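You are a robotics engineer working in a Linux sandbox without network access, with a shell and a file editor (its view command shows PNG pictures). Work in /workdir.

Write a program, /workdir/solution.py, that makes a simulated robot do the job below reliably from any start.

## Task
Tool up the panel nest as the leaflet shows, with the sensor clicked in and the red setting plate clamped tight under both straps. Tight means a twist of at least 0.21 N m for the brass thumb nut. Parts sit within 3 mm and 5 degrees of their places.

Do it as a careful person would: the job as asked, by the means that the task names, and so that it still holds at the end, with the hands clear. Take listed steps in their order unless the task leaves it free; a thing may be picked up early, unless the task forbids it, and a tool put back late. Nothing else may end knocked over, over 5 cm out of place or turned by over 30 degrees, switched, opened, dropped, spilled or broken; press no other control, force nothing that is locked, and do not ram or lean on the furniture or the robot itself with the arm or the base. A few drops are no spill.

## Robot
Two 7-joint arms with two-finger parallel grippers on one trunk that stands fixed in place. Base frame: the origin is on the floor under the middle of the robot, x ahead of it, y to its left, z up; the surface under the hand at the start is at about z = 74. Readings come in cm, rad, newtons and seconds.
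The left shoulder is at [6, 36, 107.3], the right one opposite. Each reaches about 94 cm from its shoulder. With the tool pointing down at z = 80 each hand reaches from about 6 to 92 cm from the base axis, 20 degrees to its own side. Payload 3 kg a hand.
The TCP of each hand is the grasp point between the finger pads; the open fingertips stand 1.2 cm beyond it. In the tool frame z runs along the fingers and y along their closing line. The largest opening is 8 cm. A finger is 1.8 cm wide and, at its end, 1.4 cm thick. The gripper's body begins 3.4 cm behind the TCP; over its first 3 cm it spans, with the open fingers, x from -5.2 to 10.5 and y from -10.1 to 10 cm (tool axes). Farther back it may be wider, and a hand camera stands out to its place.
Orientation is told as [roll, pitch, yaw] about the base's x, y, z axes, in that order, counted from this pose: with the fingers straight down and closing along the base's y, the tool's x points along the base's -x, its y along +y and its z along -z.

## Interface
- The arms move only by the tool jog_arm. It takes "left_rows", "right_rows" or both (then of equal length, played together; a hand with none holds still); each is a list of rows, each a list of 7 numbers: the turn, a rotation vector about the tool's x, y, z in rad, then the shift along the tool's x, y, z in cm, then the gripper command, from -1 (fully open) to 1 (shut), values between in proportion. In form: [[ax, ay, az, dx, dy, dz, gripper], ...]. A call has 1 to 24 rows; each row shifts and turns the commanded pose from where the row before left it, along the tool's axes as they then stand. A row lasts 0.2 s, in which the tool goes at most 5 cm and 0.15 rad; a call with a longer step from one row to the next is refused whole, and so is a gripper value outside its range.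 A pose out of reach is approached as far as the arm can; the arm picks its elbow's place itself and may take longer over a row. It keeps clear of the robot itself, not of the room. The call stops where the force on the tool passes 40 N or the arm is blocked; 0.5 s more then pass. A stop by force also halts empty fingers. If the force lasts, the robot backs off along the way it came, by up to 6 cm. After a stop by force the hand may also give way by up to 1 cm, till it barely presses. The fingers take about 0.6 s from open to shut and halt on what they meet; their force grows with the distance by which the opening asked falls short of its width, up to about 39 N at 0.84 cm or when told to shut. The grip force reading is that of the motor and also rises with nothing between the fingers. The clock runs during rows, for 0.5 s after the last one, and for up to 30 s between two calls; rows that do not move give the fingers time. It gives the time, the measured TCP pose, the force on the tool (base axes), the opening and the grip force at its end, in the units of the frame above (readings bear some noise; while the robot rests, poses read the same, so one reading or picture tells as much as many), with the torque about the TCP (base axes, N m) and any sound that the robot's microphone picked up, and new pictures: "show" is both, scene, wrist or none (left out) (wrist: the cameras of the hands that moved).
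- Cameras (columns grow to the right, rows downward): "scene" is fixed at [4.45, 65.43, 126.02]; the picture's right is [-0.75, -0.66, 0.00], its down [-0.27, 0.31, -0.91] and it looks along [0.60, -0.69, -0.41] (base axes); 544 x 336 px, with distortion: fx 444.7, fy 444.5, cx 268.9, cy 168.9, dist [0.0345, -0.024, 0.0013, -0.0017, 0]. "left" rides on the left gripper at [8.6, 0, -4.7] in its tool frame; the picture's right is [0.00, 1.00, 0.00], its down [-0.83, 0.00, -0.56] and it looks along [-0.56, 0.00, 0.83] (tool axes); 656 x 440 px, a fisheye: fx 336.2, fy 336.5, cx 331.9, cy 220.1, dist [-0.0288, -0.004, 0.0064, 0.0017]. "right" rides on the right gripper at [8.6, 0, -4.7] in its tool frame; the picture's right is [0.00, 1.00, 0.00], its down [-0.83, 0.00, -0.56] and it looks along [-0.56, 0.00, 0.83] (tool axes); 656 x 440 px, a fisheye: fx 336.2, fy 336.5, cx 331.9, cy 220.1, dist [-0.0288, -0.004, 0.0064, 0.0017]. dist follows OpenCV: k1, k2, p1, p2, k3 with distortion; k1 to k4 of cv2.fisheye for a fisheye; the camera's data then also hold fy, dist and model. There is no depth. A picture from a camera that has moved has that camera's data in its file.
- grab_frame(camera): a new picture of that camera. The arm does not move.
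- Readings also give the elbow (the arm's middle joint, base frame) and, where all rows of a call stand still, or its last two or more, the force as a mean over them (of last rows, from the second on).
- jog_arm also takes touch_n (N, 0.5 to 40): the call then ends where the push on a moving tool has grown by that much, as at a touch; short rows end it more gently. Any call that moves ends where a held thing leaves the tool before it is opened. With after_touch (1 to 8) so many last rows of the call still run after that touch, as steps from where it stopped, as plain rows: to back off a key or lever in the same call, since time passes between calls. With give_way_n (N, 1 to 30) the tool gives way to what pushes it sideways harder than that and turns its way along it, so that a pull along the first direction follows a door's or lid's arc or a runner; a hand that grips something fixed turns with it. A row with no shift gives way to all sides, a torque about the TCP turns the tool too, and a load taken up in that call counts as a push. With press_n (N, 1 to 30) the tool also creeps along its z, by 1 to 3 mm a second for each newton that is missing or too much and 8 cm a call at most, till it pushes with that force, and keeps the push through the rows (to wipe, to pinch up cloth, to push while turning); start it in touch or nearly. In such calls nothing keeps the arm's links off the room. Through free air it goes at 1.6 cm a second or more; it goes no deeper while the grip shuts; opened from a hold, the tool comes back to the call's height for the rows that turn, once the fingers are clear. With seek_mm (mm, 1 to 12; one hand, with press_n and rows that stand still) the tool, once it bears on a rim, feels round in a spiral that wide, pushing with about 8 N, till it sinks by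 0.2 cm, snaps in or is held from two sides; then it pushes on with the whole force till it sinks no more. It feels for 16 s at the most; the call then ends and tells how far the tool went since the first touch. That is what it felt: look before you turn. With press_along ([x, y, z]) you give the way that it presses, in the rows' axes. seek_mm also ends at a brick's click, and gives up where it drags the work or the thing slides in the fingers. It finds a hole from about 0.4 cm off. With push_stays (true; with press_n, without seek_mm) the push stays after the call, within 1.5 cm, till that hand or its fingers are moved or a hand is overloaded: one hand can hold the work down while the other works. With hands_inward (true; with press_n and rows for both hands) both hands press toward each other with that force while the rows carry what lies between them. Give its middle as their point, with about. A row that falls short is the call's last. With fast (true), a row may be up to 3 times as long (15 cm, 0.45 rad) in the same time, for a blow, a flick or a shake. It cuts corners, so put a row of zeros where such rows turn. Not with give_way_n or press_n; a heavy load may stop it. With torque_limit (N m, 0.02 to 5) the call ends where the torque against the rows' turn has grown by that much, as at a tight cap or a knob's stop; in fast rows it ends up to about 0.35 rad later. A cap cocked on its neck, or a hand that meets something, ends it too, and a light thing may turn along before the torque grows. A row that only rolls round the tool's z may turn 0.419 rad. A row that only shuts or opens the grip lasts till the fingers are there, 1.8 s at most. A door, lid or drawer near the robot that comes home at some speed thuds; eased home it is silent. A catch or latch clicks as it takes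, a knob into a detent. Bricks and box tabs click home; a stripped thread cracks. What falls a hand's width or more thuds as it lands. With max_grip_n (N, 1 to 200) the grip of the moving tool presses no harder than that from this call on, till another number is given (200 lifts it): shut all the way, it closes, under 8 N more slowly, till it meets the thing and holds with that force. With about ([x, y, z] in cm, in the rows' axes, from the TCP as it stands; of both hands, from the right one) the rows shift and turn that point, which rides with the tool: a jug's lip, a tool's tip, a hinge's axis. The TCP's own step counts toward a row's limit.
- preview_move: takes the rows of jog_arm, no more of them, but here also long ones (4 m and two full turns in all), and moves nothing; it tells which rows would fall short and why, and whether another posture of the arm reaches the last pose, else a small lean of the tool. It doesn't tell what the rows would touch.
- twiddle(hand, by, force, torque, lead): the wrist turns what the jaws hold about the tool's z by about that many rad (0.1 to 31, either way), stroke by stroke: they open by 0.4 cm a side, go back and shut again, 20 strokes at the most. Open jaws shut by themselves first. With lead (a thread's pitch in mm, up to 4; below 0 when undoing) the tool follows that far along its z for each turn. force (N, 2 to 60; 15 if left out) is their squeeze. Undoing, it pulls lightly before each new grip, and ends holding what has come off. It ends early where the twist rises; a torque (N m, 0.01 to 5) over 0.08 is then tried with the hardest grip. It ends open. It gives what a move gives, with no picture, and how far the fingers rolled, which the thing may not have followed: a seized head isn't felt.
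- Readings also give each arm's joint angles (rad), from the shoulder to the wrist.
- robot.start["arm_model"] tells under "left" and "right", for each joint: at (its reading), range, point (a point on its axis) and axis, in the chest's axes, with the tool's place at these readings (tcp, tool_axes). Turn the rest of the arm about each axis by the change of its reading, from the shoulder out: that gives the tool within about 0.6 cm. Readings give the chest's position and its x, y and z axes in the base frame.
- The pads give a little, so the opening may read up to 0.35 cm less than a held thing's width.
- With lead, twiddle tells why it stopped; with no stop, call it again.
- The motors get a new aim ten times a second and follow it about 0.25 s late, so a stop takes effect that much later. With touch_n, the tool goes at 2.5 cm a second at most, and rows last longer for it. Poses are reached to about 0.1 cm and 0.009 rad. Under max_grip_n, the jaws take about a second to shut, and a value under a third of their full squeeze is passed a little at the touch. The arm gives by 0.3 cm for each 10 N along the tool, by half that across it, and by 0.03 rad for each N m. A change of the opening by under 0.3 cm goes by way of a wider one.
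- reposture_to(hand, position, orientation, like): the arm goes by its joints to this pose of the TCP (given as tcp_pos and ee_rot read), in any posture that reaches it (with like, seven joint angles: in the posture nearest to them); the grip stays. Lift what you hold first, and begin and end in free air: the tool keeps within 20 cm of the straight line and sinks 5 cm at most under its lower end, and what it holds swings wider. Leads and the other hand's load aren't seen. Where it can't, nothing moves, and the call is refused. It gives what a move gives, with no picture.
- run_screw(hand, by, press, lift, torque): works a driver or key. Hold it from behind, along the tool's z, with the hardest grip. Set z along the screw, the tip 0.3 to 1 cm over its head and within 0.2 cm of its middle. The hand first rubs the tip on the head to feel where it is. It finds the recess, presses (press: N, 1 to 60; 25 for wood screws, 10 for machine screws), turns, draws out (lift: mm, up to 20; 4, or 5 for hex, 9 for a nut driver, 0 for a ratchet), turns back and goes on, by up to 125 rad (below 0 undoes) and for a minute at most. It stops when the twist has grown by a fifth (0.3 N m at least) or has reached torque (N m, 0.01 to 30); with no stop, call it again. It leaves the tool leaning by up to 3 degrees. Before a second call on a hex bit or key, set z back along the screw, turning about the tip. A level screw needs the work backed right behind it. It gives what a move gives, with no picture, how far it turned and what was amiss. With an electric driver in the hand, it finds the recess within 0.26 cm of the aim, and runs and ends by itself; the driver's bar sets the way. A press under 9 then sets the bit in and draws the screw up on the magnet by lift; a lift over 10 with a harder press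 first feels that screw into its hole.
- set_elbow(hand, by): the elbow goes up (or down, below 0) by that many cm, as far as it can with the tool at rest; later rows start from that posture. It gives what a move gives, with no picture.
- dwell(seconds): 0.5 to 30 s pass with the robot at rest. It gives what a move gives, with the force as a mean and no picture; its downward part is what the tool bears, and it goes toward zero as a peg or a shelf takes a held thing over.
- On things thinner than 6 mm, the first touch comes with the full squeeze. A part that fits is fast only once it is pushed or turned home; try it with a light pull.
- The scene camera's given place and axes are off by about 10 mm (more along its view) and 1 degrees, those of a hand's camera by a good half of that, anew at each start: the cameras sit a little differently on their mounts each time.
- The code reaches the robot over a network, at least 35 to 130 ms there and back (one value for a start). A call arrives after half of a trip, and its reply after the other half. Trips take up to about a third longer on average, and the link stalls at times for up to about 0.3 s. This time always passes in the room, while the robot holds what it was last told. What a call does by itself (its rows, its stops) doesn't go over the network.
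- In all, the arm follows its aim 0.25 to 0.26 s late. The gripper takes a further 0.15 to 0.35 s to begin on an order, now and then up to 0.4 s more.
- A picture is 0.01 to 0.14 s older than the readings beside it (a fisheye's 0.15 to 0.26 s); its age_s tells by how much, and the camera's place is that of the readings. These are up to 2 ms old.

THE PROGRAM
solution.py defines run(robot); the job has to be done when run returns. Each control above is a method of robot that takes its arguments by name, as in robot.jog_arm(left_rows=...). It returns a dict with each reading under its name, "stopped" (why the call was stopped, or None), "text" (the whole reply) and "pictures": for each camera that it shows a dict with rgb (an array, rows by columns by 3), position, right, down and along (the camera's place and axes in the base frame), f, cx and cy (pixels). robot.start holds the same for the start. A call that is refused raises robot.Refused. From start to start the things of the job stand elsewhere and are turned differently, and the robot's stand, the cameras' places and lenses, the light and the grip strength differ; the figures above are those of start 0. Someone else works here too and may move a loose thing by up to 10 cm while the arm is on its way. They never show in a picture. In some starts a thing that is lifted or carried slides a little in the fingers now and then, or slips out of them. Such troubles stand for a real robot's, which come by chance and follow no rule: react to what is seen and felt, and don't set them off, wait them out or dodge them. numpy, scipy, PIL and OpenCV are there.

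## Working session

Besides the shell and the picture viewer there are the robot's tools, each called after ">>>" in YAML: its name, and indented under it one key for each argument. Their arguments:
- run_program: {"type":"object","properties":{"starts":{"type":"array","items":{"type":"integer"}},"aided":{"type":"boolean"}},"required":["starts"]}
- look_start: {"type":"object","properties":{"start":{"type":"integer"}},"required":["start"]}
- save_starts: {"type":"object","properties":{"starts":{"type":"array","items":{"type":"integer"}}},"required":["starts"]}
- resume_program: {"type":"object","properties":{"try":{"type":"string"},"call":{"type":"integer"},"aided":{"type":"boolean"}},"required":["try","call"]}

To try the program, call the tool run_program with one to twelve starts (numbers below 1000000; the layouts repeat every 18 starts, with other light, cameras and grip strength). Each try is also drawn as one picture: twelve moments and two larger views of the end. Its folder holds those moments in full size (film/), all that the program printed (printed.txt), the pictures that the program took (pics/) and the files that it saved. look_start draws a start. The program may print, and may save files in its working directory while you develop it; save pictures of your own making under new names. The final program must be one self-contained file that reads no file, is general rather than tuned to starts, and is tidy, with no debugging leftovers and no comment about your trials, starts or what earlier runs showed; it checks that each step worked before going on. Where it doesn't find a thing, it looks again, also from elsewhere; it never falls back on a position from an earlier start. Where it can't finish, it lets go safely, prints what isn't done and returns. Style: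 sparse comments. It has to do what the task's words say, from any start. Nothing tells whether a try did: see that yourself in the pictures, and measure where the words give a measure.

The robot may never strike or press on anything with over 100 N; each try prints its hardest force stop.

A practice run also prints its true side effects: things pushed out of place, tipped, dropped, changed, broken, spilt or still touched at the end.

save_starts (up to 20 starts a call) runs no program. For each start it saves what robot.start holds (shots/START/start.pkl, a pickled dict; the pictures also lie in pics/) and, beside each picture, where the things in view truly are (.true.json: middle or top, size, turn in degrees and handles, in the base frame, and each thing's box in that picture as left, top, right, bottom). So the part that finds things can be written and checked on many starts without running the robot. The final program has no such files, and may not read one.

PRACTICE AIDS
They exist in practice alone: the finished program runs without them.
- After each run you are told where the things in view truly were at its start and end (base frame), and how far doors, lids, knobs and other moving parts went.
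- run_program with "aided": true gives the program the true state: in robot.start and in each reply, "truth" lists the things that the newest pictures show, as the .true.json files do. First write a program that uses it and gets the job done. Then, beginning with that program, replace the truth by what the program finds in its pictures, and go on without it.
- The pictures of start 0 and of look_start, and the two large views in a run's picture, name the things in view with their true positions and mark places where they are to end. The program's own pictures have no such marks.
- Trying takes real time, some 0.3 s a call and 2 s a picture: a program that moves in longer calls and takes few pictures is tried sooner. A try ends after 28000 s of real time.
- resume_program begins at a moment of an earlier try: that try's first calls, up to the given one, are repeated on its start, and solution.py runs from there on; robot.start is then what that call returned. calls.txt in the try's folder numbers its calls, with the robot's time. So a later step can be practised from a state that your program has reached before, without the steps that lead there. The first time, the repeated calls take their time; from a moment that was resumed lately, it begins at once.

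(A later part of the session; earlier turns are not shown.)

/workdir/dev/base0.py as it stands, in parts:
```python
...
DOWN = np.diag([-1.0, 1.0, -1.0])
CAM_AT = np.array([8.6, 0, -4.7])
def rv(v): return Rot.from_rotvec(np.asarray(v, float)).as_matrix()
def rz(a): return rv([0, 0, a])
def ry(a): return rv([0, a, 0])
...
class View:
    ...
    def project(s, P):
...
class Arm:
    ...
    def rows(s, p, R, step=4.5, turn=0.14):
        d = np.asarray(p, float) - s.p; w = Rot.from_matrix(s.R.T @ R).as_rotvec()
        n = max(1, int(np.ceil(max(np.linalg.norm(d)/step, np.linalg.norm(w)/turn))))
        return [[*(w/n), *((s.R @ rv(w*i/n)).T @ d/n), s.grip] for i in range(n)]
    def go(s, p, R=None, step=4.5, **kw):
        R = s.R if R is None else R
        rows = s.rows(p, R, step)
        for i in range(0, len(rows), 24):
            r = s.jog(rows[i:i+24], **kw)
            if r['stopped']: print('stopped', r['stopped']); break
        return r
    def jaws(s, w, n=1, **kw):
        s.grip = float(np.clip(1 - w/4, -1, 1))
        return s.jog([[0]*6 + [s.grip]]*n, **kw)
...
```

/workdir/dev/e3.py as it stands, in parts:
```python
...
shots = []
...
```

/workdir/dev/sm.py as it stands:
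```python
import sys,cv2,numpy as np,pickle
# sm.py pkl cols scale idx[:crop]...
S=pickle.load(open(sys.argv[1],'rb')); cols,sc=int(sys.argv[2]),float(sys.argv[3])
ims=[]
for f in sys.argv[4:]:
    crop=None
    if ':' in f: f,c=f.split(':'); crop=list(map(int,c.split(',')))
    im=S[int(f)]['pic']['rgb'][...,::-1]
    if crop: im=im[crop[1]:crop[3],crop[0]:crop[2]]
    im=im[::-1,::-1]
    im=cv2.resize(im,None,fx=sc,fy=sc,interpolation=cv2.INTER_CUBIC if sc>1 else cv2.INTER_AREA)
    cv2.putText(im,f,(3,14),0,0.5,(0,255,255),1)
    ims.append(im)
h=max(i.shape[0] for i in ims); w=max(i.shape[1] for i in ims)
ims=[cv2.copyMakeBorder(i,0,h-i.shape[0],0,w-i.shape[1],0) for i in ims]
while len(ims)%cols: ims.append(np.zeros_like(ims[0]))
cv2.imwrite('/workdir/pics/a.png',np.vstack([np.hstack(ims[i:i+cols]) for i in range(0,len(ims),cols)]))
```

```bash
cd /workdir; python3 -c "
exec(open('dev/base0.py').read())
S=pickle.load(open('runs/005_start0/shots.pkl','rb'))
R0=None
for s in S:
    v=View(s['pic']); Rc=s['R'].T@v.R
    if R0 is None: R0=Rc; print(Rc)
    print(s['side'], s['R'].T@(v.p-s['p']), Rot.from_matrix(R0.T@Rc).as_rotvec()*1000, s['q'])
"; python3 dev/sm.py runs/005_start0/shots.pkl 3 0.9 18 19 22 23 24 25 26 28 29
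```

```text
[[-0.001 -0.828 -0.561]
 [ 1.    -0.001 -0.001]
 [ 0.    -0.561  0.828]]
right [ 8.624 -0.051 -4.664] [0. 0. 0.] [ 0.276  0.482  0.253  1.915 -0.162  0.77   0.62 ]
right [ 8.611 -0.069 -4.622] [-1.103  1.386  0.849] [ 0.264  0.911  0.253  1.147 -0.077  1.375  0.473]
right [ 8.508 -0.123 -4.65 ] [-0.854  1.2   -1.278] [0.367 0.548 0.112 1.777 0.194 0.806 1.527]
right [ 8.662 -0.09  -4.67 ] [-0.416  0.204 -1.157] [ 0.501  0.483  0.007  2.107 -0.466  0.321  0.937]
right [ 8.668  0.008 -4.635] [-1.275 -0.073 -0.103] [ 0.026  0.623  0.426  1.95  -0.419  0.656 -0.284]
right [ 8.61   0.077 -4.623] [-1.46   1.018  0.867] [ 0.129  0.559  0.492  1.587 -0.525  1.274 -0.775]
right [ 8.531  0.068 -4.643] [-2.094  1.321 -0.202] [ 0.021  0.583  0.567  1.852 -0.829  0.798 -1.517]
right [ 8.643  0.059 -4.617] [-1.993  0.841  0.857] [ 0.07   0.703  0.545  1.663 -0.442  0.908 -0.778]
right [ 8.608 -0.08  -4.654] [-0.945  1.151  0.533] [ 0.195  0.483  0.34   1.478 -0.108  1.292  0.541]
left [ 8.6   0.01 -4.75] [-1.021  0.87  -0.258] [ 0.489  0.628  0.175  1.66  -0.134  0.866  0.717]
left [ 8.599  0.027 -4.717] [-1.329  0.463 -0.949] [ 0.476  1.244  0.195  0.529 -0.035  1.628  0.567]
left [ 8.553  0.044 -4.753] [-0.758  1.714  0.595] [0.541 0.696 0.058 1.524 0.204 0.888 1.663]
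left [ 8.579  0.021 -4.738] [-1.425  0.578 -1.078] [ 0.674  0.607 -0.017  1.878 -0.401  0.45   1.002]
left [ 8.606 -0.031 -4.738] [-0.313  0.113 -1.294] [ 0.253  0.726  0.36   1.74  -0.354  0.731 -0.208]
left [ 8.611 -0.034 -4.729] [-1.57   1.045 -1.114] [ 0.387  0.749  0.393  1.244 -0.492  1.429 -0.73 ]
left [ 8.582  0.003 -4.742] [-1.319  0.922 -1.277] [ 0.272  0.721  0.489  1.585 -0.771  0.925 -1.48 ]
left [ 8.601 -0.031 -4.737] [-1.324  0.714 -1.219] [ 0.305  0.859  0.471  1.365 -0.412  1.018 -0.717]
left [ 8.643  0.035 -4.74 ] [-1.069  1.256 -0.306] [ 0.426  0.679  0.251  1.152 -0.105  1.405  0.651]
left [ 8.62   0.004 -4.73 ] [-0.884  1.253  0.086] [ 0.127  0.293  0.105  2.161 -0.049  0.691  0.271]
left [ 8.588 -0.044 -4.754] [-0.103  0.141 -0.271] [ 0.005  0.428  0.237  1.929 -0.389  0.878 -1.087]
left [ 8.546 -0.004 -4.736] [-0.834  1.197  0.078] [-0.271  0.379  0.469  2.15  -0.595  0.414 -2.436]
left [ 8.567  0.022 -4.748] [-1.194  0.842 -0.074] [-1.005  1.721  1.696  1.943 -1.571  1.539 -3.646]
left [ 8.591 -0.052 -4.721] [-2.398  1.455 -1.216] [-0.232  1.319  1.295  0.361 -0.958  1.688 -2.211]
right [ 8.693  0.034 -4.769] [-1.056  0.122 -1.19 ] [ 0.401 -0.119 -0.215  2.25   1.096  1.112 -1.962]
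right [ 8.712  0.074 -4.744] [-1.456 -0.277 -0.69 ] [ 0.403 -0.12  -0.211  2.243  1.094  1.112 -1.955]
right [ 8.698  0.064 -4.741] [-0.656 -0.078 -0.79 ] [ 0.403 -0.119 -0.213  2.241  1.094  1.115 -1.955]
right [ 8.687  0.064 -4.761] [-1.254  1.777  0.333] [ 0.403 -0.119 -0.211  2.244  1.096  1.112 -1.957]
right [ 8.682  0.074 -4.752] [-1.156  0.022 -0.79 ] [ 0.403 -0.119 -0.211  2.244  1.096  1.112 -1.957]
right [ 8.69   0.064 -4.783] [-1.356  0.022 -0.99 ] [ 0.534  0.04  -0.054  2.133  1.248  0.887 -1.906]
right [ 8.676  0.074 -4.708] [-1.255  0.322 -0.99 ] [ 0.532  0.044 -0.054  2.131  1.25   0.887 -1.908]
```

View /workdir/pics/a.png

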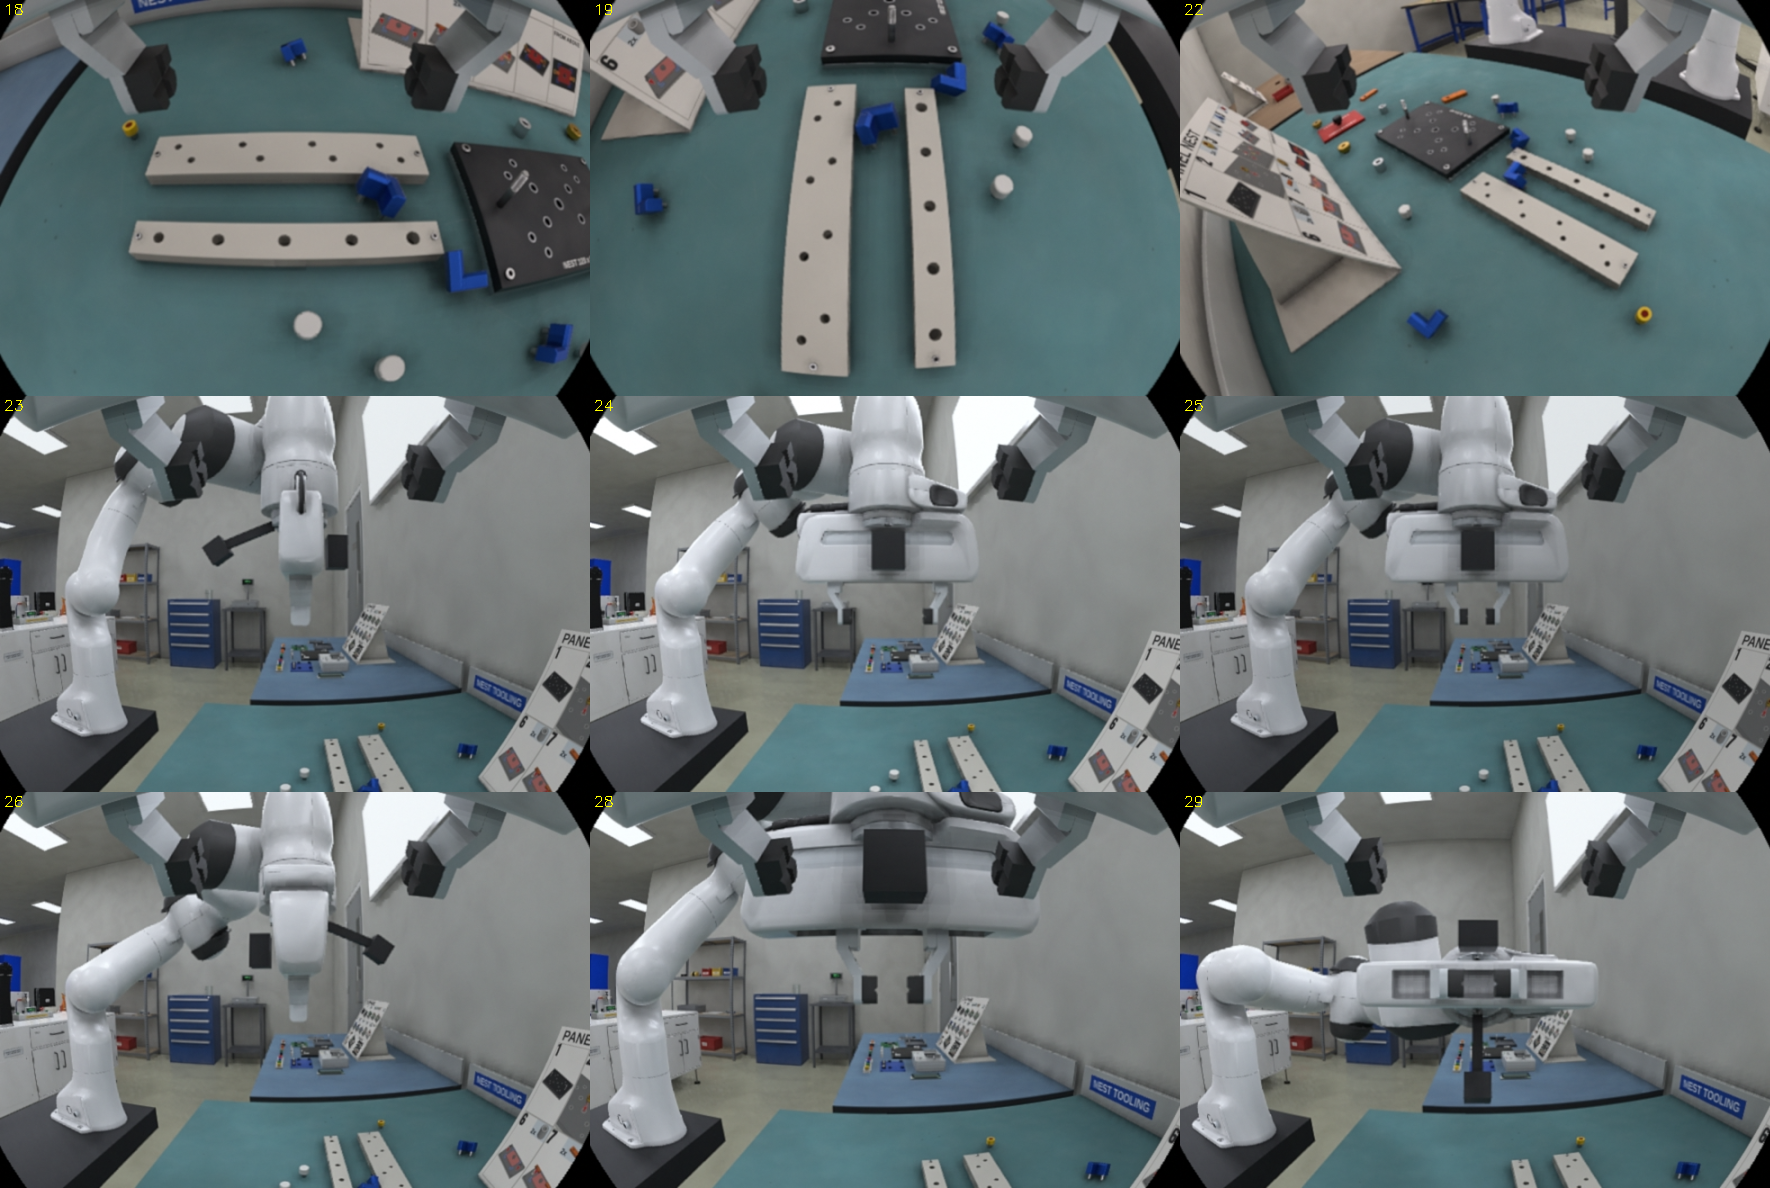

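```bash
cd /workdir; cat > dev/cal0.py <<'E'
exec(open('dev/base0.py').read())
from scipy.optimize import least_squares
from scipy import ndimage as ndi
S=pickle.load(open('runs/005_start0/shots.pkl','rb'))
def rect(v,z,x0,x1,y0,y1,res):
    xs=np.arange(x0,x1,res); ys=np.arange(y0,y1,res)
    P=np.stack([*np.meshgrid(xs,ys,indexing='ij'),np.full((len(xs),len(ys)),z)],-1)
    uv=v.project(P).astype(np.float32)
    return cv2.remap(v.rgb,uv[...,0],uv[...,1],cv2.INTER_CUBIC),xs,ys
def rings(v):
    res=0.05
    im,xs,ys=rect(v,75.7,52,78,-22,12,res); g=im.mean(-1).astype(np.float32)
    r=np.hypot(*np.mgrid[-22:23,-22:23])*res
    best=np.zeros_like(g)
    for r0 in (0.45,0.55,0.68):
        k=np.exp(-((r-r0)/0.11)**2).astype(np.float32)
        c=cv2.matchTemplate(np.pad(g,22,'edge'),k,cv2.TM_CCOEFF_NORMED); best=np.maximum(best,c)
    pk=np.argwhere((best==ndi.maximum_filter(best,21))&(best>0.55))
    out=[]
    for i,j in pk:
        if 0<i<len(xs)-1 and 0<j<len(ys)-1:
            di=.5*(best[i-1,j]-best[i+1,j])/(best[i-1,j]-2*best[i,j]+best[i+1,j]); dj=.5*(best[i,j-1]-best[i,j+1])/(best[i,j-1]-2*best[i,j]+best[i,j+1])
            out.append([xs[i]+di*res,ys[j]+dj*res,75.7])
    return np.array(out)
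if __name__=='__main__':
    P0=rings(View(S[0]['pic'])); print(P0)
    obs=[]
    for n,s in enumerate(S[:18]):
        v=View(s['pic']); P=rings(v)
        d=P[:,None]-P0[None]; m=np.linalg.norm(d,axis=-1)
        cand=d[m<3]; sc=[(np.linalg.norm(d-c,axis=-1)<.4).sum() for c in cand]; c=cand[np.argmax(sc)]
        m=np.linalg.norm(d-c,axis=-1)
        obs.append((n,[(j,v.project(P[i])) for i,j in np.argwhere(m<.7)]))
    Rc0=np.array([[0,1,0],[-.8271,0,-.562],[-.562,0,.8271]]).T
    for mode in ('cam','tcp','cam+f'):
        def res(x):
            out=[]
            for n,o in obs:
                s=S[n]; v=View(s['pic']); e=x[:6] if s['side']=='right' else x[6:12]
                if mode=='tcp': v.p=s['p']+s['R']@CAM_AT; v.R=s['R']@Rc0
                if mode=='cam+f':
                    k=x[15:18] if s['side']=='right' else x[18:21]; v.f=v.f*(1+k[0]/100); v.c=v.c+k[1:]
                v.p=v.p+v.R@e[:3]+(x[12:15] if s['side']=='left' else 0); v.R=v.R@rv(e[3:])
                P=x[21:].reshape(-1,3)
                out+= [v.project(P[j])-uv for j,uv in o]
            return np.concatenate(out+[x[15:21]*1e-3])
        r=least_squares(res,np.r_[np.zeros(21),P0.ravel()],loss='soft_l1',f_scale=0.3)
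        print(mode,np.sqrt((r.fun**2).mean()),np.median(abs(r.fun)),len(r.fun)); print(r.x[:21].reshape(-1,3))
        if mode=='cam':
            P=r.x[21:].reshape(-1,3); c=P[np.argmin(np.linalg.norm(P-[64.5,-5,75.7],axis=1))]; print(c)
            u,sv,vt=np.linalg.svd((P-c)[:,:2]); print(vt); print(np.c_[(P-c)[:,:2]@vt.T,P[:,2]])
            i=0
            for n,o in obs: e=r.fun[i:i+2*len(o)].reshape(-1,2); i+=2*len(o); print(n,len(o),e.mean(0),e.std(0))
E
python3 dev/cal0.py
```

```text
[[ 59.362 -16.515  75.7  ]
 [ 59.357   5.11   75.7  ]
 [ 60.546 -10.467  75.7  ]
 [ 60.56   -0.912  75.7  ]
 [ 62.186 -12.12   75.7  ]
 [ 62.199   0.709  75.7  ]
 [ 63.591  -8.998  75.7  ]
 [ 63.593  -2.402  75.7  ]
 [ 65.534  -5.706  75.7  ]
 [ 67.479  -9.018  75.7  ]
 [ 67.476  -2.414  75.7  ]
 [ 68.871   0.689  75.7  ]
 [ 68.88  -12.163  75.7  ]
 [ 70.519 -10.519  75.7  ]
 [ 70.495  -0.945  75.7  ]]
cam 0.12311422976412982 0.08544094203735142 480
[[ 0.494 -0.319 -1.266]
 [ 0.004  0.007 -0.   ]
 [-0.073  0.445  0.495]
 [ 0.001  0.005  0.003]
 [-0.031 -0.086 -0.119]
 [ 0.     0.     0.   ]
 [ 0.    -0.    -0.   ]]
[64.931 -5.068 75.914]
[[ 0.001 -1.   ]
 [-1.    -0.001]]
[[ 10.953   6.506  76.251]
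 [-10.991   6.494  76.248]
 [  4.933   5.143  75.914]
 [ -4.947   5.134  75.918]
 [  6.631   3.447  75.911]
 [ -6.633   3.436  75.917]
 [  3.404   2.004  75.913]
 [ -3.41    1.998  75.915]
 [  0.      0.     75.914]
 [  3.409  -2.     75.909]
 [ -3.407  -2.006  75.913]
 [ -6.625  -3.448  75.913]
 [  6.639  -3.433  75.91 ]
 [  4.944  -5.122  75.908]
 [ -4.935  -5.133  75.913]]
0 15 [-0.073 -0.004] [0.097 0.07 ]
1 14 [-0.245  0.016] [0.038 0.067]
2 15 [ 0.138 -0.112] [0.105 0.062]
3 15 [0.041 0.085] [0.077 0.069]
4 13 [ 0.024 -0.129] [0.079 0.056]
5 15 [-0.113  0.015] [0.041 0.052]
6 13 [-0.055  0.122] [0.048 0.047]
7 14 [ 0.117 -0.027] [0.058 0.133]
8 15 [0.119 0.019] [0.045 0.101]
9 14 [ 0.023 -0.014] [0.047 0.051]
10 12 [ 0.005 -0.095] [0.039 0.055]
11 12 [-0.039 -0.071] [0.07  0.081]
12 9 [-0.103 -0.147] [0.037 0.049]
13 10 [0.111 0.198] [0.041 0.125]
14 14 [ 0.117 -0.079] [0.052 0.036]
15 11 [-0.267  0.114] [0.083 0.066]
16 11 [0.008 0.049] [0.054 0.084]
17 15 [0.039 0.085] [0.045 0.09 ]
tcp 0.15266076912962634 0.09029954080230596 480
[[ 0.448 -0.299 -1.267]
 [ 0.003  0.009  0.002]
 [-0.108  0.491  0.516]
 [ 0.002  0.007  0.005]
 [ 0.01  -0.001  0.001]
 [ 0.     0.     0.   ]
 [ 0.    -0.     0.   ]]
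cam+f 0.11830863349300431 0.0752806852044614 480
[[ 0.492 -0.313 -1.292]
 [ 0.002  0.005 -0.   ]
 [-0.076  0.459  0.444]
 [-0.002  0.002  0.003]
 [-0.032 -0.087 -0.121]
 [ 0.139 -0.606  0.827]
 [ 0.258 -1.204  1.128]]
```

```bash
cd /workdir; cat > dev/meas.py <<'E'
exec(open('dev/base0.py').read())
Rc0=np.array([[0,1,0],[-.8271,0,-.562],[-.562,0,.8271]]).T
EYE={'right':np.array([0.448,-0.299,-1.267,0.003,0.009,0.002]),'left':np.array([-0.108,0.491,0.516,0.002,0.007,0.005])}
def cv(s):
    v=View(s['pic']); e=EYE[s['side']]
    v.p=s['p']+s['R']@CAM_AT; v.R=s['R']@Rc0
    v.p=v.p+v.R@e[:3]; v.R=v.R@rv(e[3:]); return v
def plane(v,o,a,b,ar,br,ppc,grid=1,label=1):
    A=np.arange(ar[0],ar[1],1/ppc); B=np.arange(br[0],br[1],1/ppc)
    P=np.asarray(o,float)+A[None,:,None]*np.asarray(a,float)+B[:,None,None]*np.asarray(b,float)
    uv=v.project(P).astype(np.float32)
    im=cv2.remap(v.rgb,uv[...,0],uv[...,1],cv2.INTER_CUBIC)[...,::-1].copy()
    for x in np.arange(np.ceil(ar[0]/grid)*grid,ar[1],grid):
        for y in np.arange(np.ceil(br[0]/grid)*grid,br[1],grid):
            cv2.circle(im,(int(round((x-ar[0])*ppc)),int(round((y-br[0])*ppc))),1,(0,0,255),-1)
    for x in np.arange(np.ceil(ar[0]/label)*label,ar[1],label): cv2.putText(im,'%g'%x,(int((x-ar[0])*ppc)-5,12),0,0.4,(0,255,255),1)
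    for y in np.arange(np.ceil(br[0]/label)*label,br[1],label): cv2.putText(im,'%g'%y,(0,int((y-br[0])*ppc)+4),0,0.4,(0,255,255),1)
    return im
def save(rows,f='pics/a.png'):
    R=[]
    for r in rows:
        h=max(i.shape[0] for i in r); R.append(np.hstack([cv2.copyMakeBorder(i,0,h-i.shape[0],0,4,0) for i in r]))
    w=max(i.shape[1] for i in R); cv2.imwrite(f,np.vstack([cv2.copyMakeBorder(i,0,4,0,w-i.shape[1],0) for i in R]))
S5=pickle.load(open('runs/005_start0/shots.pkl','rb'))
S4=pickle.load(open('runs/004_start0/shots.pkl','rb'))
E
python3 -c "
exec(open('dev/meas.py').read())
def hp(i,ax,*a,**k):
    p,R,w=S5[i]['other']; print(w); return plane(cv(S5[i]),p,R[:,ax],R[:,2],*a,**k)
p,R,w=S5[29]['other']
save([[hp(23,0,(-8,13),(-15,3),32),hp(25,1,(-12,12),(-15,3),32)],[hp(28,1,(-4.5,4.5),(-4.5,2),90,grid=.5),plane(cv(S5[29]),p+R[:,2]*1.1,R[:,1],R[:,0],(-3.5,3.5),(-3,3),90,grid=.5)]])
"
```

```text
8.01
1.96
1.96
```

View /workdir/pics/a.png

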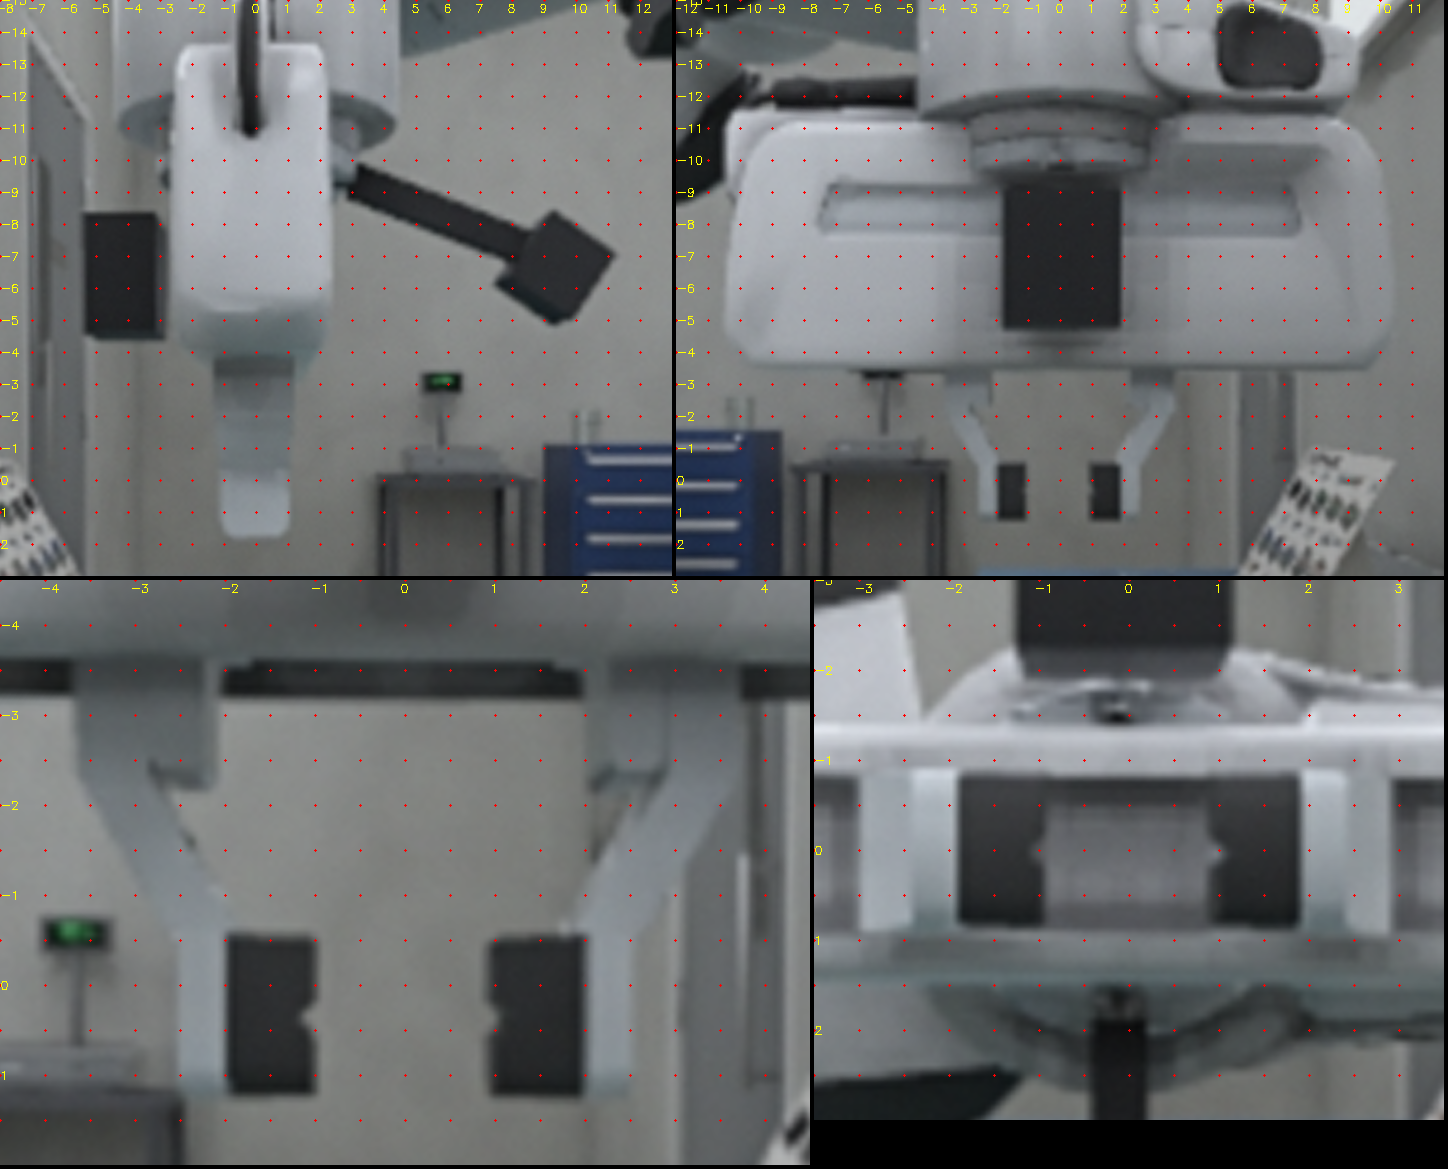

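```bash
cd /workdir; python3 -c "
exec(open('dev/meas.py').read())
c=np.array([64.93,-5.07,75.9])
from scipy.optimize import least_squares
a=plane(cv(S5[18]),[0,0,75.3],[0,1,0],[1,0,0],(8,38),(58,75),28,label=2)
b=plane(cv(S5[20]),[0,0,75.3],[0,1,0],[1,0,0],(8,38),(58,75),28,label=2)
n=plane(cv(S5[1]),c,[0,1,0],[1,0,0],(-8,2),(-1,6),70,grid=.5)
s=plane(cv(S4[8]),c,[0,1,0],[0,0,-1],(-11,-8),(-6,1),70,grid=.5)
l=plane(cv(S5[22]),[0,13.5,74],[1,0,0],[0,0,-1],(82,110),(-30,2),15,grid=2,label=4)
save([[a,b],[n,s,l]])
"
```

```text
(no output)
```

View /workdir/pics/a.png

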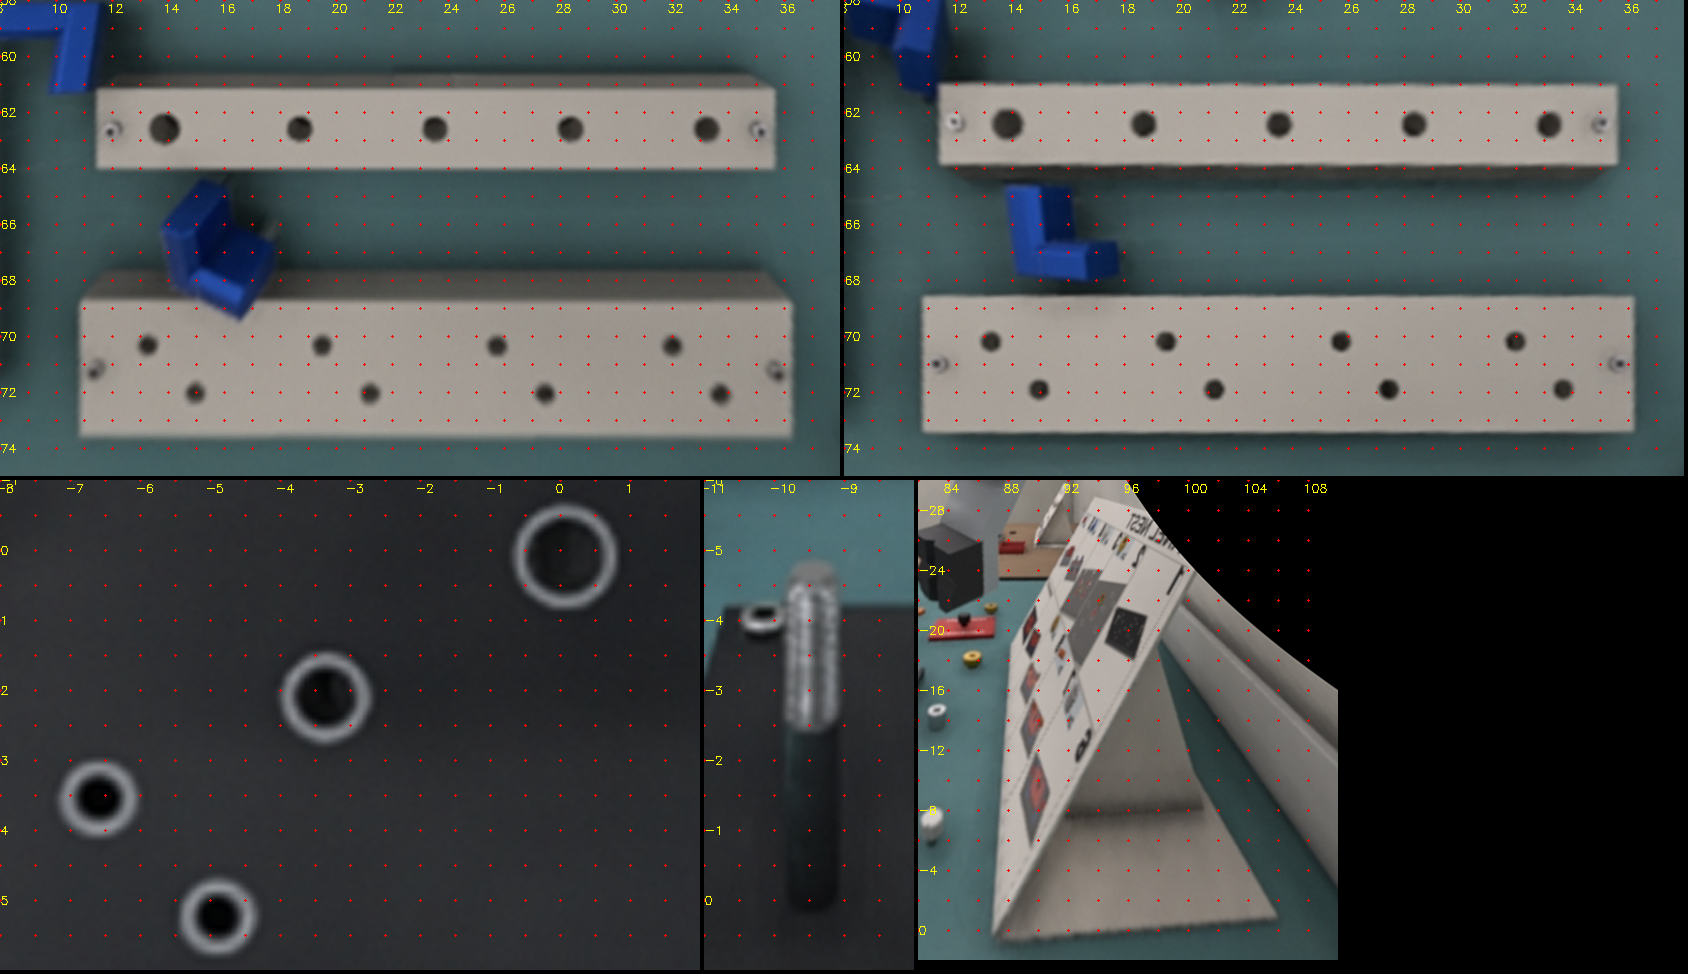

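```bash
cd /workdir; cat > dev/e4.py <<'E'
def run(robot):
    t0=time.time()
    L = Arm(robot, 'left'); Rr = Arm(robot, 'right')
    for lean in (0.9, 1.5708):
        RL = rz(-1.5708) @ ry(-lean) @ DOWN; RR = rz(1.5708) @ ry(-lean) @ DOWN
        L.go([55, 15, 100], RL); Rr.go([55, -15, 100], RR)
        L.jaws(1); Rr.jaws(2.5)
        L.go([55, 1.5, 100], RL); print(L.p, L.q, L.last['left_elbow'])
        for y in (-6, -4, -3, -2.2, -1.8):
            r = robot.preview_move(right_rows=[[float(x) for x in r] for r in Rr.rows([55, y, 100], RR)]); print(r['text'])
            Rr.go([55, y, 100], RR, step=2); print(y, Rr.p, Rr.q, Rr.F, Rr.last['stopped'])
        Rr.go([55, -15, 100], RR); L.go([55, 15, 100], RL)
    print(t0, time.time())
    import os; print(os.cpu_count(), os.getcwd())
E
cat dev/base0.py dev/e4.py > solution.py
```

```text
(no output)
```

>>> run_program:
  starts: [0,1,2]

```text
start 0: the program ran to its end; ended at 33 s after 34 calls; force stops 0; side effects: none; picture: runs/006_start0/film.png
truly, at the start (base frame, cm): lifter shoe middle [56.4, 22.0, 75.2], turned 165.0 degrees; corner locator middle [66.3, 16.2, 75.4], turned -98.0 degrees; lifter shoe middle [53.2, 16.9, 75.2], turned 135.0 degrees; corner locator middle [59.7, 9.9, 75.4], turned 85.0 degrees; lifter shoe middle [49.8, -3.2, 75.2], turned 96.0 degrees; corner locator middle [88.9, 22.6, 75.4], turned 1.0 degrees; lifter shoe middle [81.1, 7.6, 75.2], turned -16.0 degrees; corner locator middle [52.1, 2.0, 75.4], turned 167.0 degrees; setting plate middle [74.4, -35.2, 75.7], turned -6.0 degrees; clamp riser middle [64.3, -27.8, 75.1], turned -135.0 degrees; strap clamp middle [51.4, -15.2, 74.5], turned -16.0 degrees; clamp riser middle [77.3, -6.8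, 75.1], turned 163.0 degrees; strap clamp middle [60.5, -44.4, 74.5], turned 13.0 degrees; gloss sensor middle [75.1, 40.3, 75.0], turned -154.0 degrees; brass thumb nut middle [78.8, -21.2, 74.9], turned 123.0 degrees; brass thumb nut middle [78.3, -44.5, 74.9], turned -71.0 degrees
truly, at the end (base frame, cm): lifter shoe middle [56.4, 22.0, 75.2], turned 165.0 degrees; corner locator middle [66.3, 16.2, 75.4], turned -98.0 degrees; lifter shoe middle [53.2, 16.9, 75.2], turned 135.0 degrees; corner locator middle [59.7, 9.9, 75.4], turned 85.0 degrees; lifter shoe middle [49.8, -3.2, 75.2], turned 96.0 degrees; corner locator middle [88.9, 22.6, 75.4], turned 1.0 degrees; lifter shoe middle [81.1, 7.6, 75.2], turned -16.0 degrees; corner locator middle [52.1, 2.0, 75.4], turned 167.0 degrees; setting plate middle [74.4, -35.2, 75.7], turned -6.0 degrees; clamp riser middle [64.3, -27.8, 75.1], turned -135.0 degrees; strap clamp middle [51.4, -15.2, 74.5], turned -16.0 degrees; clamp riser middle [77.3, -6.8, 75.1], turned 163.0 degrees; strap clamp middle [60.5, -44.4, 74.5], turned 13.0 degrees; gloss sensor middle [75.1, 40.3, 75.0], turned -154.0 degrees; brass thumb nut middle [78.8, -21.2, 74.9], turned 123.0 degrees; brass thumb nut middle [78.3, -44.5, 74.9], turned -71.0 degrees
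[ 54.92   1.45 100.  ] [ 0.466  0.159  0.003  2.187  1.29   0.817 -2.068] [17.6, 29.84, 137.19]
every row is in reach
-6 [54.92 -5.93 99.98] [ 0.396  0.112 -0.014  2.246  1.258  0.869 -2.107] [-0.9  0.5  0.1] None
every row is in reach
-4 [ 55.01  -3.96 100.04] [ 0.415  0.129  0.009  2.227  1.292  0.834 -2.101] [-0.5 -0.8  0.6] None
every row is in reach
-3 [ 55.02  -3.03 100.05] [ 0.422  0.141  0.016  2.21   1.29   0.831 -2.08 ] [ 0.6 -0.4  0.5] None
every row is in reach
-2.2 [55.06 -2.25 99.95] [ 0.431  0.152  0.023  2.197  1.285  0.82  -2.075] [ 0.2  0.5 -1. ] None
every row is in reach
-1.8 [ 54.91  -1.81 100.02] [ 0.436  0.152  0.028  2.196  1.288  0.813 -2.072] [ 0.1 -0.2  0.4] None
[ 55.     1.39 100.02] [ 0.346  0.326 -0.044  2.218  1.833  1.408 -2.564] [22.66, 29.95, 134.7]
every row is in reach
-6 [55.   -6.   99.97] [ 0.222  0.304 -0.016  2.258  1.747  1.464 -2.571] [-0.4 -0.1 -0.1] None
every row is in reach
-4 [54.98 -4.02 99.96] [ 0.243  0.314  0.007  2.243  1.78   1.435 -2.571] [-1.1 -0.3  0.4] None
every row is in reach
-3 [55.01 -2.93 99.97] [ 0.257  0.318  0.017  2.234  1.794  1.412 -2.574] [ 0.  -0.3 -0.4] None
every row is in reach
-2.2 [ 55.03  -2.23 100.09] [ 0.262  0.323  0.026  2.225  1.808  1.407 -2.569] [ 0.9 -0.4 -0.1] None
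every row is in reach
-1.8 [54.98 -1.86 99.97] [ 0.267  0.326  0.03   2.224  1.813  1.401 -2.571] [-0.4  0.   0.3] None
1797947797.0506077 1797947827.4146357
2 /workdir/runs/006_start0

start 1: the program ran to its end; ended at 32 s after 34 calls; force stops 0; side effects: none; picture: runs/006_start1/film.png
truly, at the start (base frame, cm): lifter shoe middle [73.9, 23.1, 75.2], turned -166.0 degrees; corner locator middle [75.4, 34.2, 75.4], turned 62.0 degrees; lifter shoe middle [45.0, 14.6, 75.2], turned 3.0 degrees; corner locator middle [61.9, 21.4, 75.4], turned 0.0 degrees; lifter shoe middle [74.3, 2.9, 75.2], turned 110.0 degrees; corner locator middle [39.5, 28.0, 75.4], turned 27.0 degrees; lifter shoe middle [72.3, -7.7, 75.2], turned 127.0 degrees; corner locator middle [45.3, 0.6, 75.4], turned 56.0 degrees; setting plate middle [84.1, -34.2, 75.7], turned -149.0 degrees; clamp riser middle [61.2, -41.4, 75.1], turned 162.0 degrees; strap clamp middle [60.4, -31.4, 74.5], turned 129.0 degrees; clamp riser middle [43.1, -12.2, 75.1], turned 58.0 degrees; strap clamp middle [71.3, -50.9, 74.5], turned 79.0 degrees; gloss sensor middle [56.1, 37.6, 75.0], turned 11.0 degrees; brass thumb nut middle [40.7, -30.1, 74.9], turned -110.0 degrees; brass thumb nut middle [65.2, -46.1, 74.9], turned -25.0 degrees
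truly, at the end (base frame, cm): lifter shoe middle [73.9, 23.1, 75.2], turned -166.0 degrees; corner locator middle [75.4, 34.2, 75.4], turned 62.0 degrees; lifter shoe middle [45.0, 14.6, 75.2], turned 3.0 degrees; corner locator middle [61.9, 21.4, 75.4], turned 0.0 degrees; lifter shoe middle [74.3, 2.9, 75.2], turned 110.0 degrees; corner locator middle [39.5, 28.0, 75.4], turned 27.0 degrees; lifter shoe middle [72.3, -7.7, 75.2], turned 127.0 degrees; corner locator middle [45.3, 0.6, 75.4], turned 56.0 degrees; setting plate middle [84.1, -34.2, 75.7], turned -149.0 degrees; clamp riser middle [61.2, -41.4, 75.1], turned 162.0 degrees; strap clamp middle [60.4, -31.4, 74.5], turned 129.0 degrees; clamp riser middle [43.1, -12.2, 75.1], turned 58.0 degrees; strap clamp middle [71.3, -50.9, 74.5], turned 79.0 degrees; gloss sensor middle [56.1, 37.6, 75.0], turned 11.0 degrees; brass thumb nut middle [40.7, -30.1, 74.9], turned -110.0 degrees; brass thumb nut middle [65.2, -46.1, 74.9], turned -25.0 degrees
[54.9   1.45 99.92] [ 0.154  0.166  0.332  2.194  1.251  0.764 -2.047] [18.53, 31.66, 137.24]
every row is in reach
-6 [ 55.12  -6.11 100.08] [ 0.496  0.112 -0.12   2.241  1.258  0.883 -2.101] [-0.2  0.  -0.8] None
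every row is in reach
-4 [55.06 -4.03 99.87] [ 0.511  0.136 -0.098  2.222  1.295  0.857 -2.105] [-0.8 -0.6 -0.7] None
every row is in reach
-3 [ 54.95  -2.91 100.  ] [ 0.524  0.141 -0.086  2.211  1.304  0.841 -2.094] [-0.2  0.1 -0.1] None
every row is in reach
-2.2 [54.94 -2.13 99.99] [ 0.532  0.15  -0.077  2.197  1.293  0.826 -2.07 ] [-0.1  0.2 -0.1] None
every row is in reach
-1.8 [ 55.02  -1.75 100.08] [ 0.536  0.154 -0.073  2.192  1.304  0.82  -2.079] [-1.1 -0.3  0.6] None
[54.97  1.47 99.97] [ 0.021  0.344  0.297  2.215  1.772  1.325 -2.585] [24.19, 33.15, 134.59]
every row is in reach
-6 [ 55.07  -6.01 100.14] [ 0.347  0.302 -0.147  2.26   1.768  1.492 -2.557] [-0.1 -0.1 -0.4] None
every row is in reach
-4 [54.99 -4.02 99.97] [ 0.367  0.314 -0.124  2.246  1.803  1.468 -2.569] [-0.1 -1.  -0.2] None
every row is in reach
-3 [54.98 -3.18 99.92] [ 0.377  0.321 -0.113  2.238  1.817  1.456 -2.569] [ 0.2 -1.3 -0.4] None
every row is in reach
-2.2 [ 55.03  -2.14 100.11] [ 0.387  0.321 -0.103  2.227  1.831  1.435 -2.557] [-0.3  0.5  0.5] None
every row is in reach
-1.8 [54.99 -1.76 99.88] [ 0.393  0.328 -0.099  2.224  1.836  1.428 -2.571] [-0.2  0.9 -0.1] None
1797947796.651126 1797947824.9302504
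2 /workdir/runs/006_start1

start 2: the program ran to its end; ended at 30 s after 34 calls; force stops 0; side effects: none; picture: runs/006_start2/film.png
truly, at the start (base frame, cm): lifter shoe middle [36.6, 27.5, 75.2], turned -23.0 degrees; corner locator middle [72.4, 26.3, 75.4], turned 11.0 degrees; lifter shoe middle [74.8, 34.0, 75.2], turned -38.0 degrees; corner locator middle [72.0, 19.4, 75.4], turned -26.0 degrees; lifter shoe middle [49.0, 6.9, 75.2], turned -12.0 degrees; corner locator middle [51.8, 41.4, 75.4], turned 23.0 degrees; lifter shoe middle [85.0, 29.3, 75.2], turned -101.0 degrees; corner locator middle [71.3, 11.7, 75.4], turned 132.0 degrees; setting plate middle [68.7, -24.6, 75.7], turned -95.0 degrees; clamp riser middle [50.4, 12.3, 75.1], turned 166.0 degrees; strap clamp middle [70.7, -49.5, 74.5], turned -147.0 degrees; clamp riser middle [47.1, -27.1, 75.1], turned 62.0 degrees; strap clamp middle [58.0, -30.3, 74.5], turned -19.0 degrees; gloss sensor middle [41.5, 32.2, 75.0], turned 116.0 degrees; brass thumb nut middle [71.1, -14.7, 74.9], turned 177.0 degrees; brass thumb nut middle [48.2, -21.5, 74.9], turned 113.0 degrees
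truly, at the end (base frame, cm): lifter shoe middle [36.6, 27.5, 75.2], turned -23.0 degrees; corner locator middle [72.4, 26.3, 75.4], turned 11.0 degrees; lifter shoe middle [74.8, 34.0, 75.2], turned -38.0 degrees; corner locator middle [72.0, 19.4, 75.4], turned -26.0 degrees; lifter shoe middle [49.0, 6.9, 75.2], turned -12.0 degrees; corner locator middle [51.8, 41.4, 75.4], turned 23.0 degrees; lifter shoe middle [85.0, 29.3, 75.2], turned -101.0 degrees; corner locator middle [71.3, 11.7, 75.4], turned 132.0 degrees; setting plate middle [68.7, -24.6, 75.7], turned -95.0 degrees; clamp riser middle [50.4, 12.3, 75.1], turned 166.0 degrees; strap clamp middle [70.7, -49.5, 74.5], turned -147.0 degrees; clamp riser middle [47.1, -27.1, 75.1], turned 62.0 degrees; strap clamp middle [58.0, -30.3, 74.5], turned -19.0 degrees; gloss sensor middle [41.5, 32.2, 75.0], turned 116.0 degrees; brass thumb nut middle [71.1, -14.7, 74.9], turned 177.0 degrees; brass thumb nut middle [48.2, -21.5, 74.9], turned 113.0 degrees
[55.15  1.74 99.82] [ 0.487  0.162 -0.023  2.187  1.293  0.817 -2.072] [17.88, 30.13, 136.85]
every row is in reach
-6 [ 55.01  -5.96 100.07] [ 0.312  0.112  0.07   2.246  1.253  0.864 -2.105] [-0.8  0.2  0.7] None
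every row is in reach
-4 [54.96 -4.08 99.92] [ 0.332  0.131  0.091  2.225  1.269  0.834 -2.091] [ 0.  -0.4  0.3] None
every row is in reach
-3 [ 55.07  -3.04 100.06] [ 0.342  0.143  0.099  2.21   1.272  0.822 -2.079] [ 0.  -0.6  0.3] None
every row is in reach
-2.2 [54.99 -2.19 99.94] [ 0.351  0.152  0.108  2.199  1.279  0.808 -2.073] [-0.9  0.2 -0.4] None
every row is in reach
-1.8 [55.01 -1.68 99.94] [ 0.358  0.155  0.115  2.197  1.295  0.787 -2.079] [ 0.4  0.6 -0.7] None
[ 55.03   1.51 100.1 ] [ 0.361  0.328 -0.063  2.218  1.833  1.424 -2.557] [22.89, 29.77, 134.4]
every row is in reach
-6 [54.98 -5.97 99.94] [ 0.152  0.304  0.058  2.258  1.735  1.442 -2.574] [-0.3 -0.5  0.1] None
every row is in reach
-4 [55.1  -4.06 99.87] [ 0.173  0.321  0.079  2.239  1.77   1.422 -2.578] [ 0.3 -0.2 -1. ] None
every row is in reach
-3 [ 54.94  -2.96 100.07] [ 0.187  0.318  0.091  2.234  1.782  1.398 -2.573] [0.3 0.6 0.1] None
every row is in reach
-2.2 [ 55.05  -2.21 100.08] [ 0.195  0.323  0.098  2.224  1.792  1.386 -2.571] [ 0.7 -0.5  0.8] None
every row is in reach
-1.8 [55.02 -1.83 99.97] [ 0.199  0.328  0.101  2.22   1.799  1.381 -2.574] [ 0.2 -0.8  0.1] None
1797947794.769214 1797947821.8537874
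2 /workdir/runs/006_start2
```

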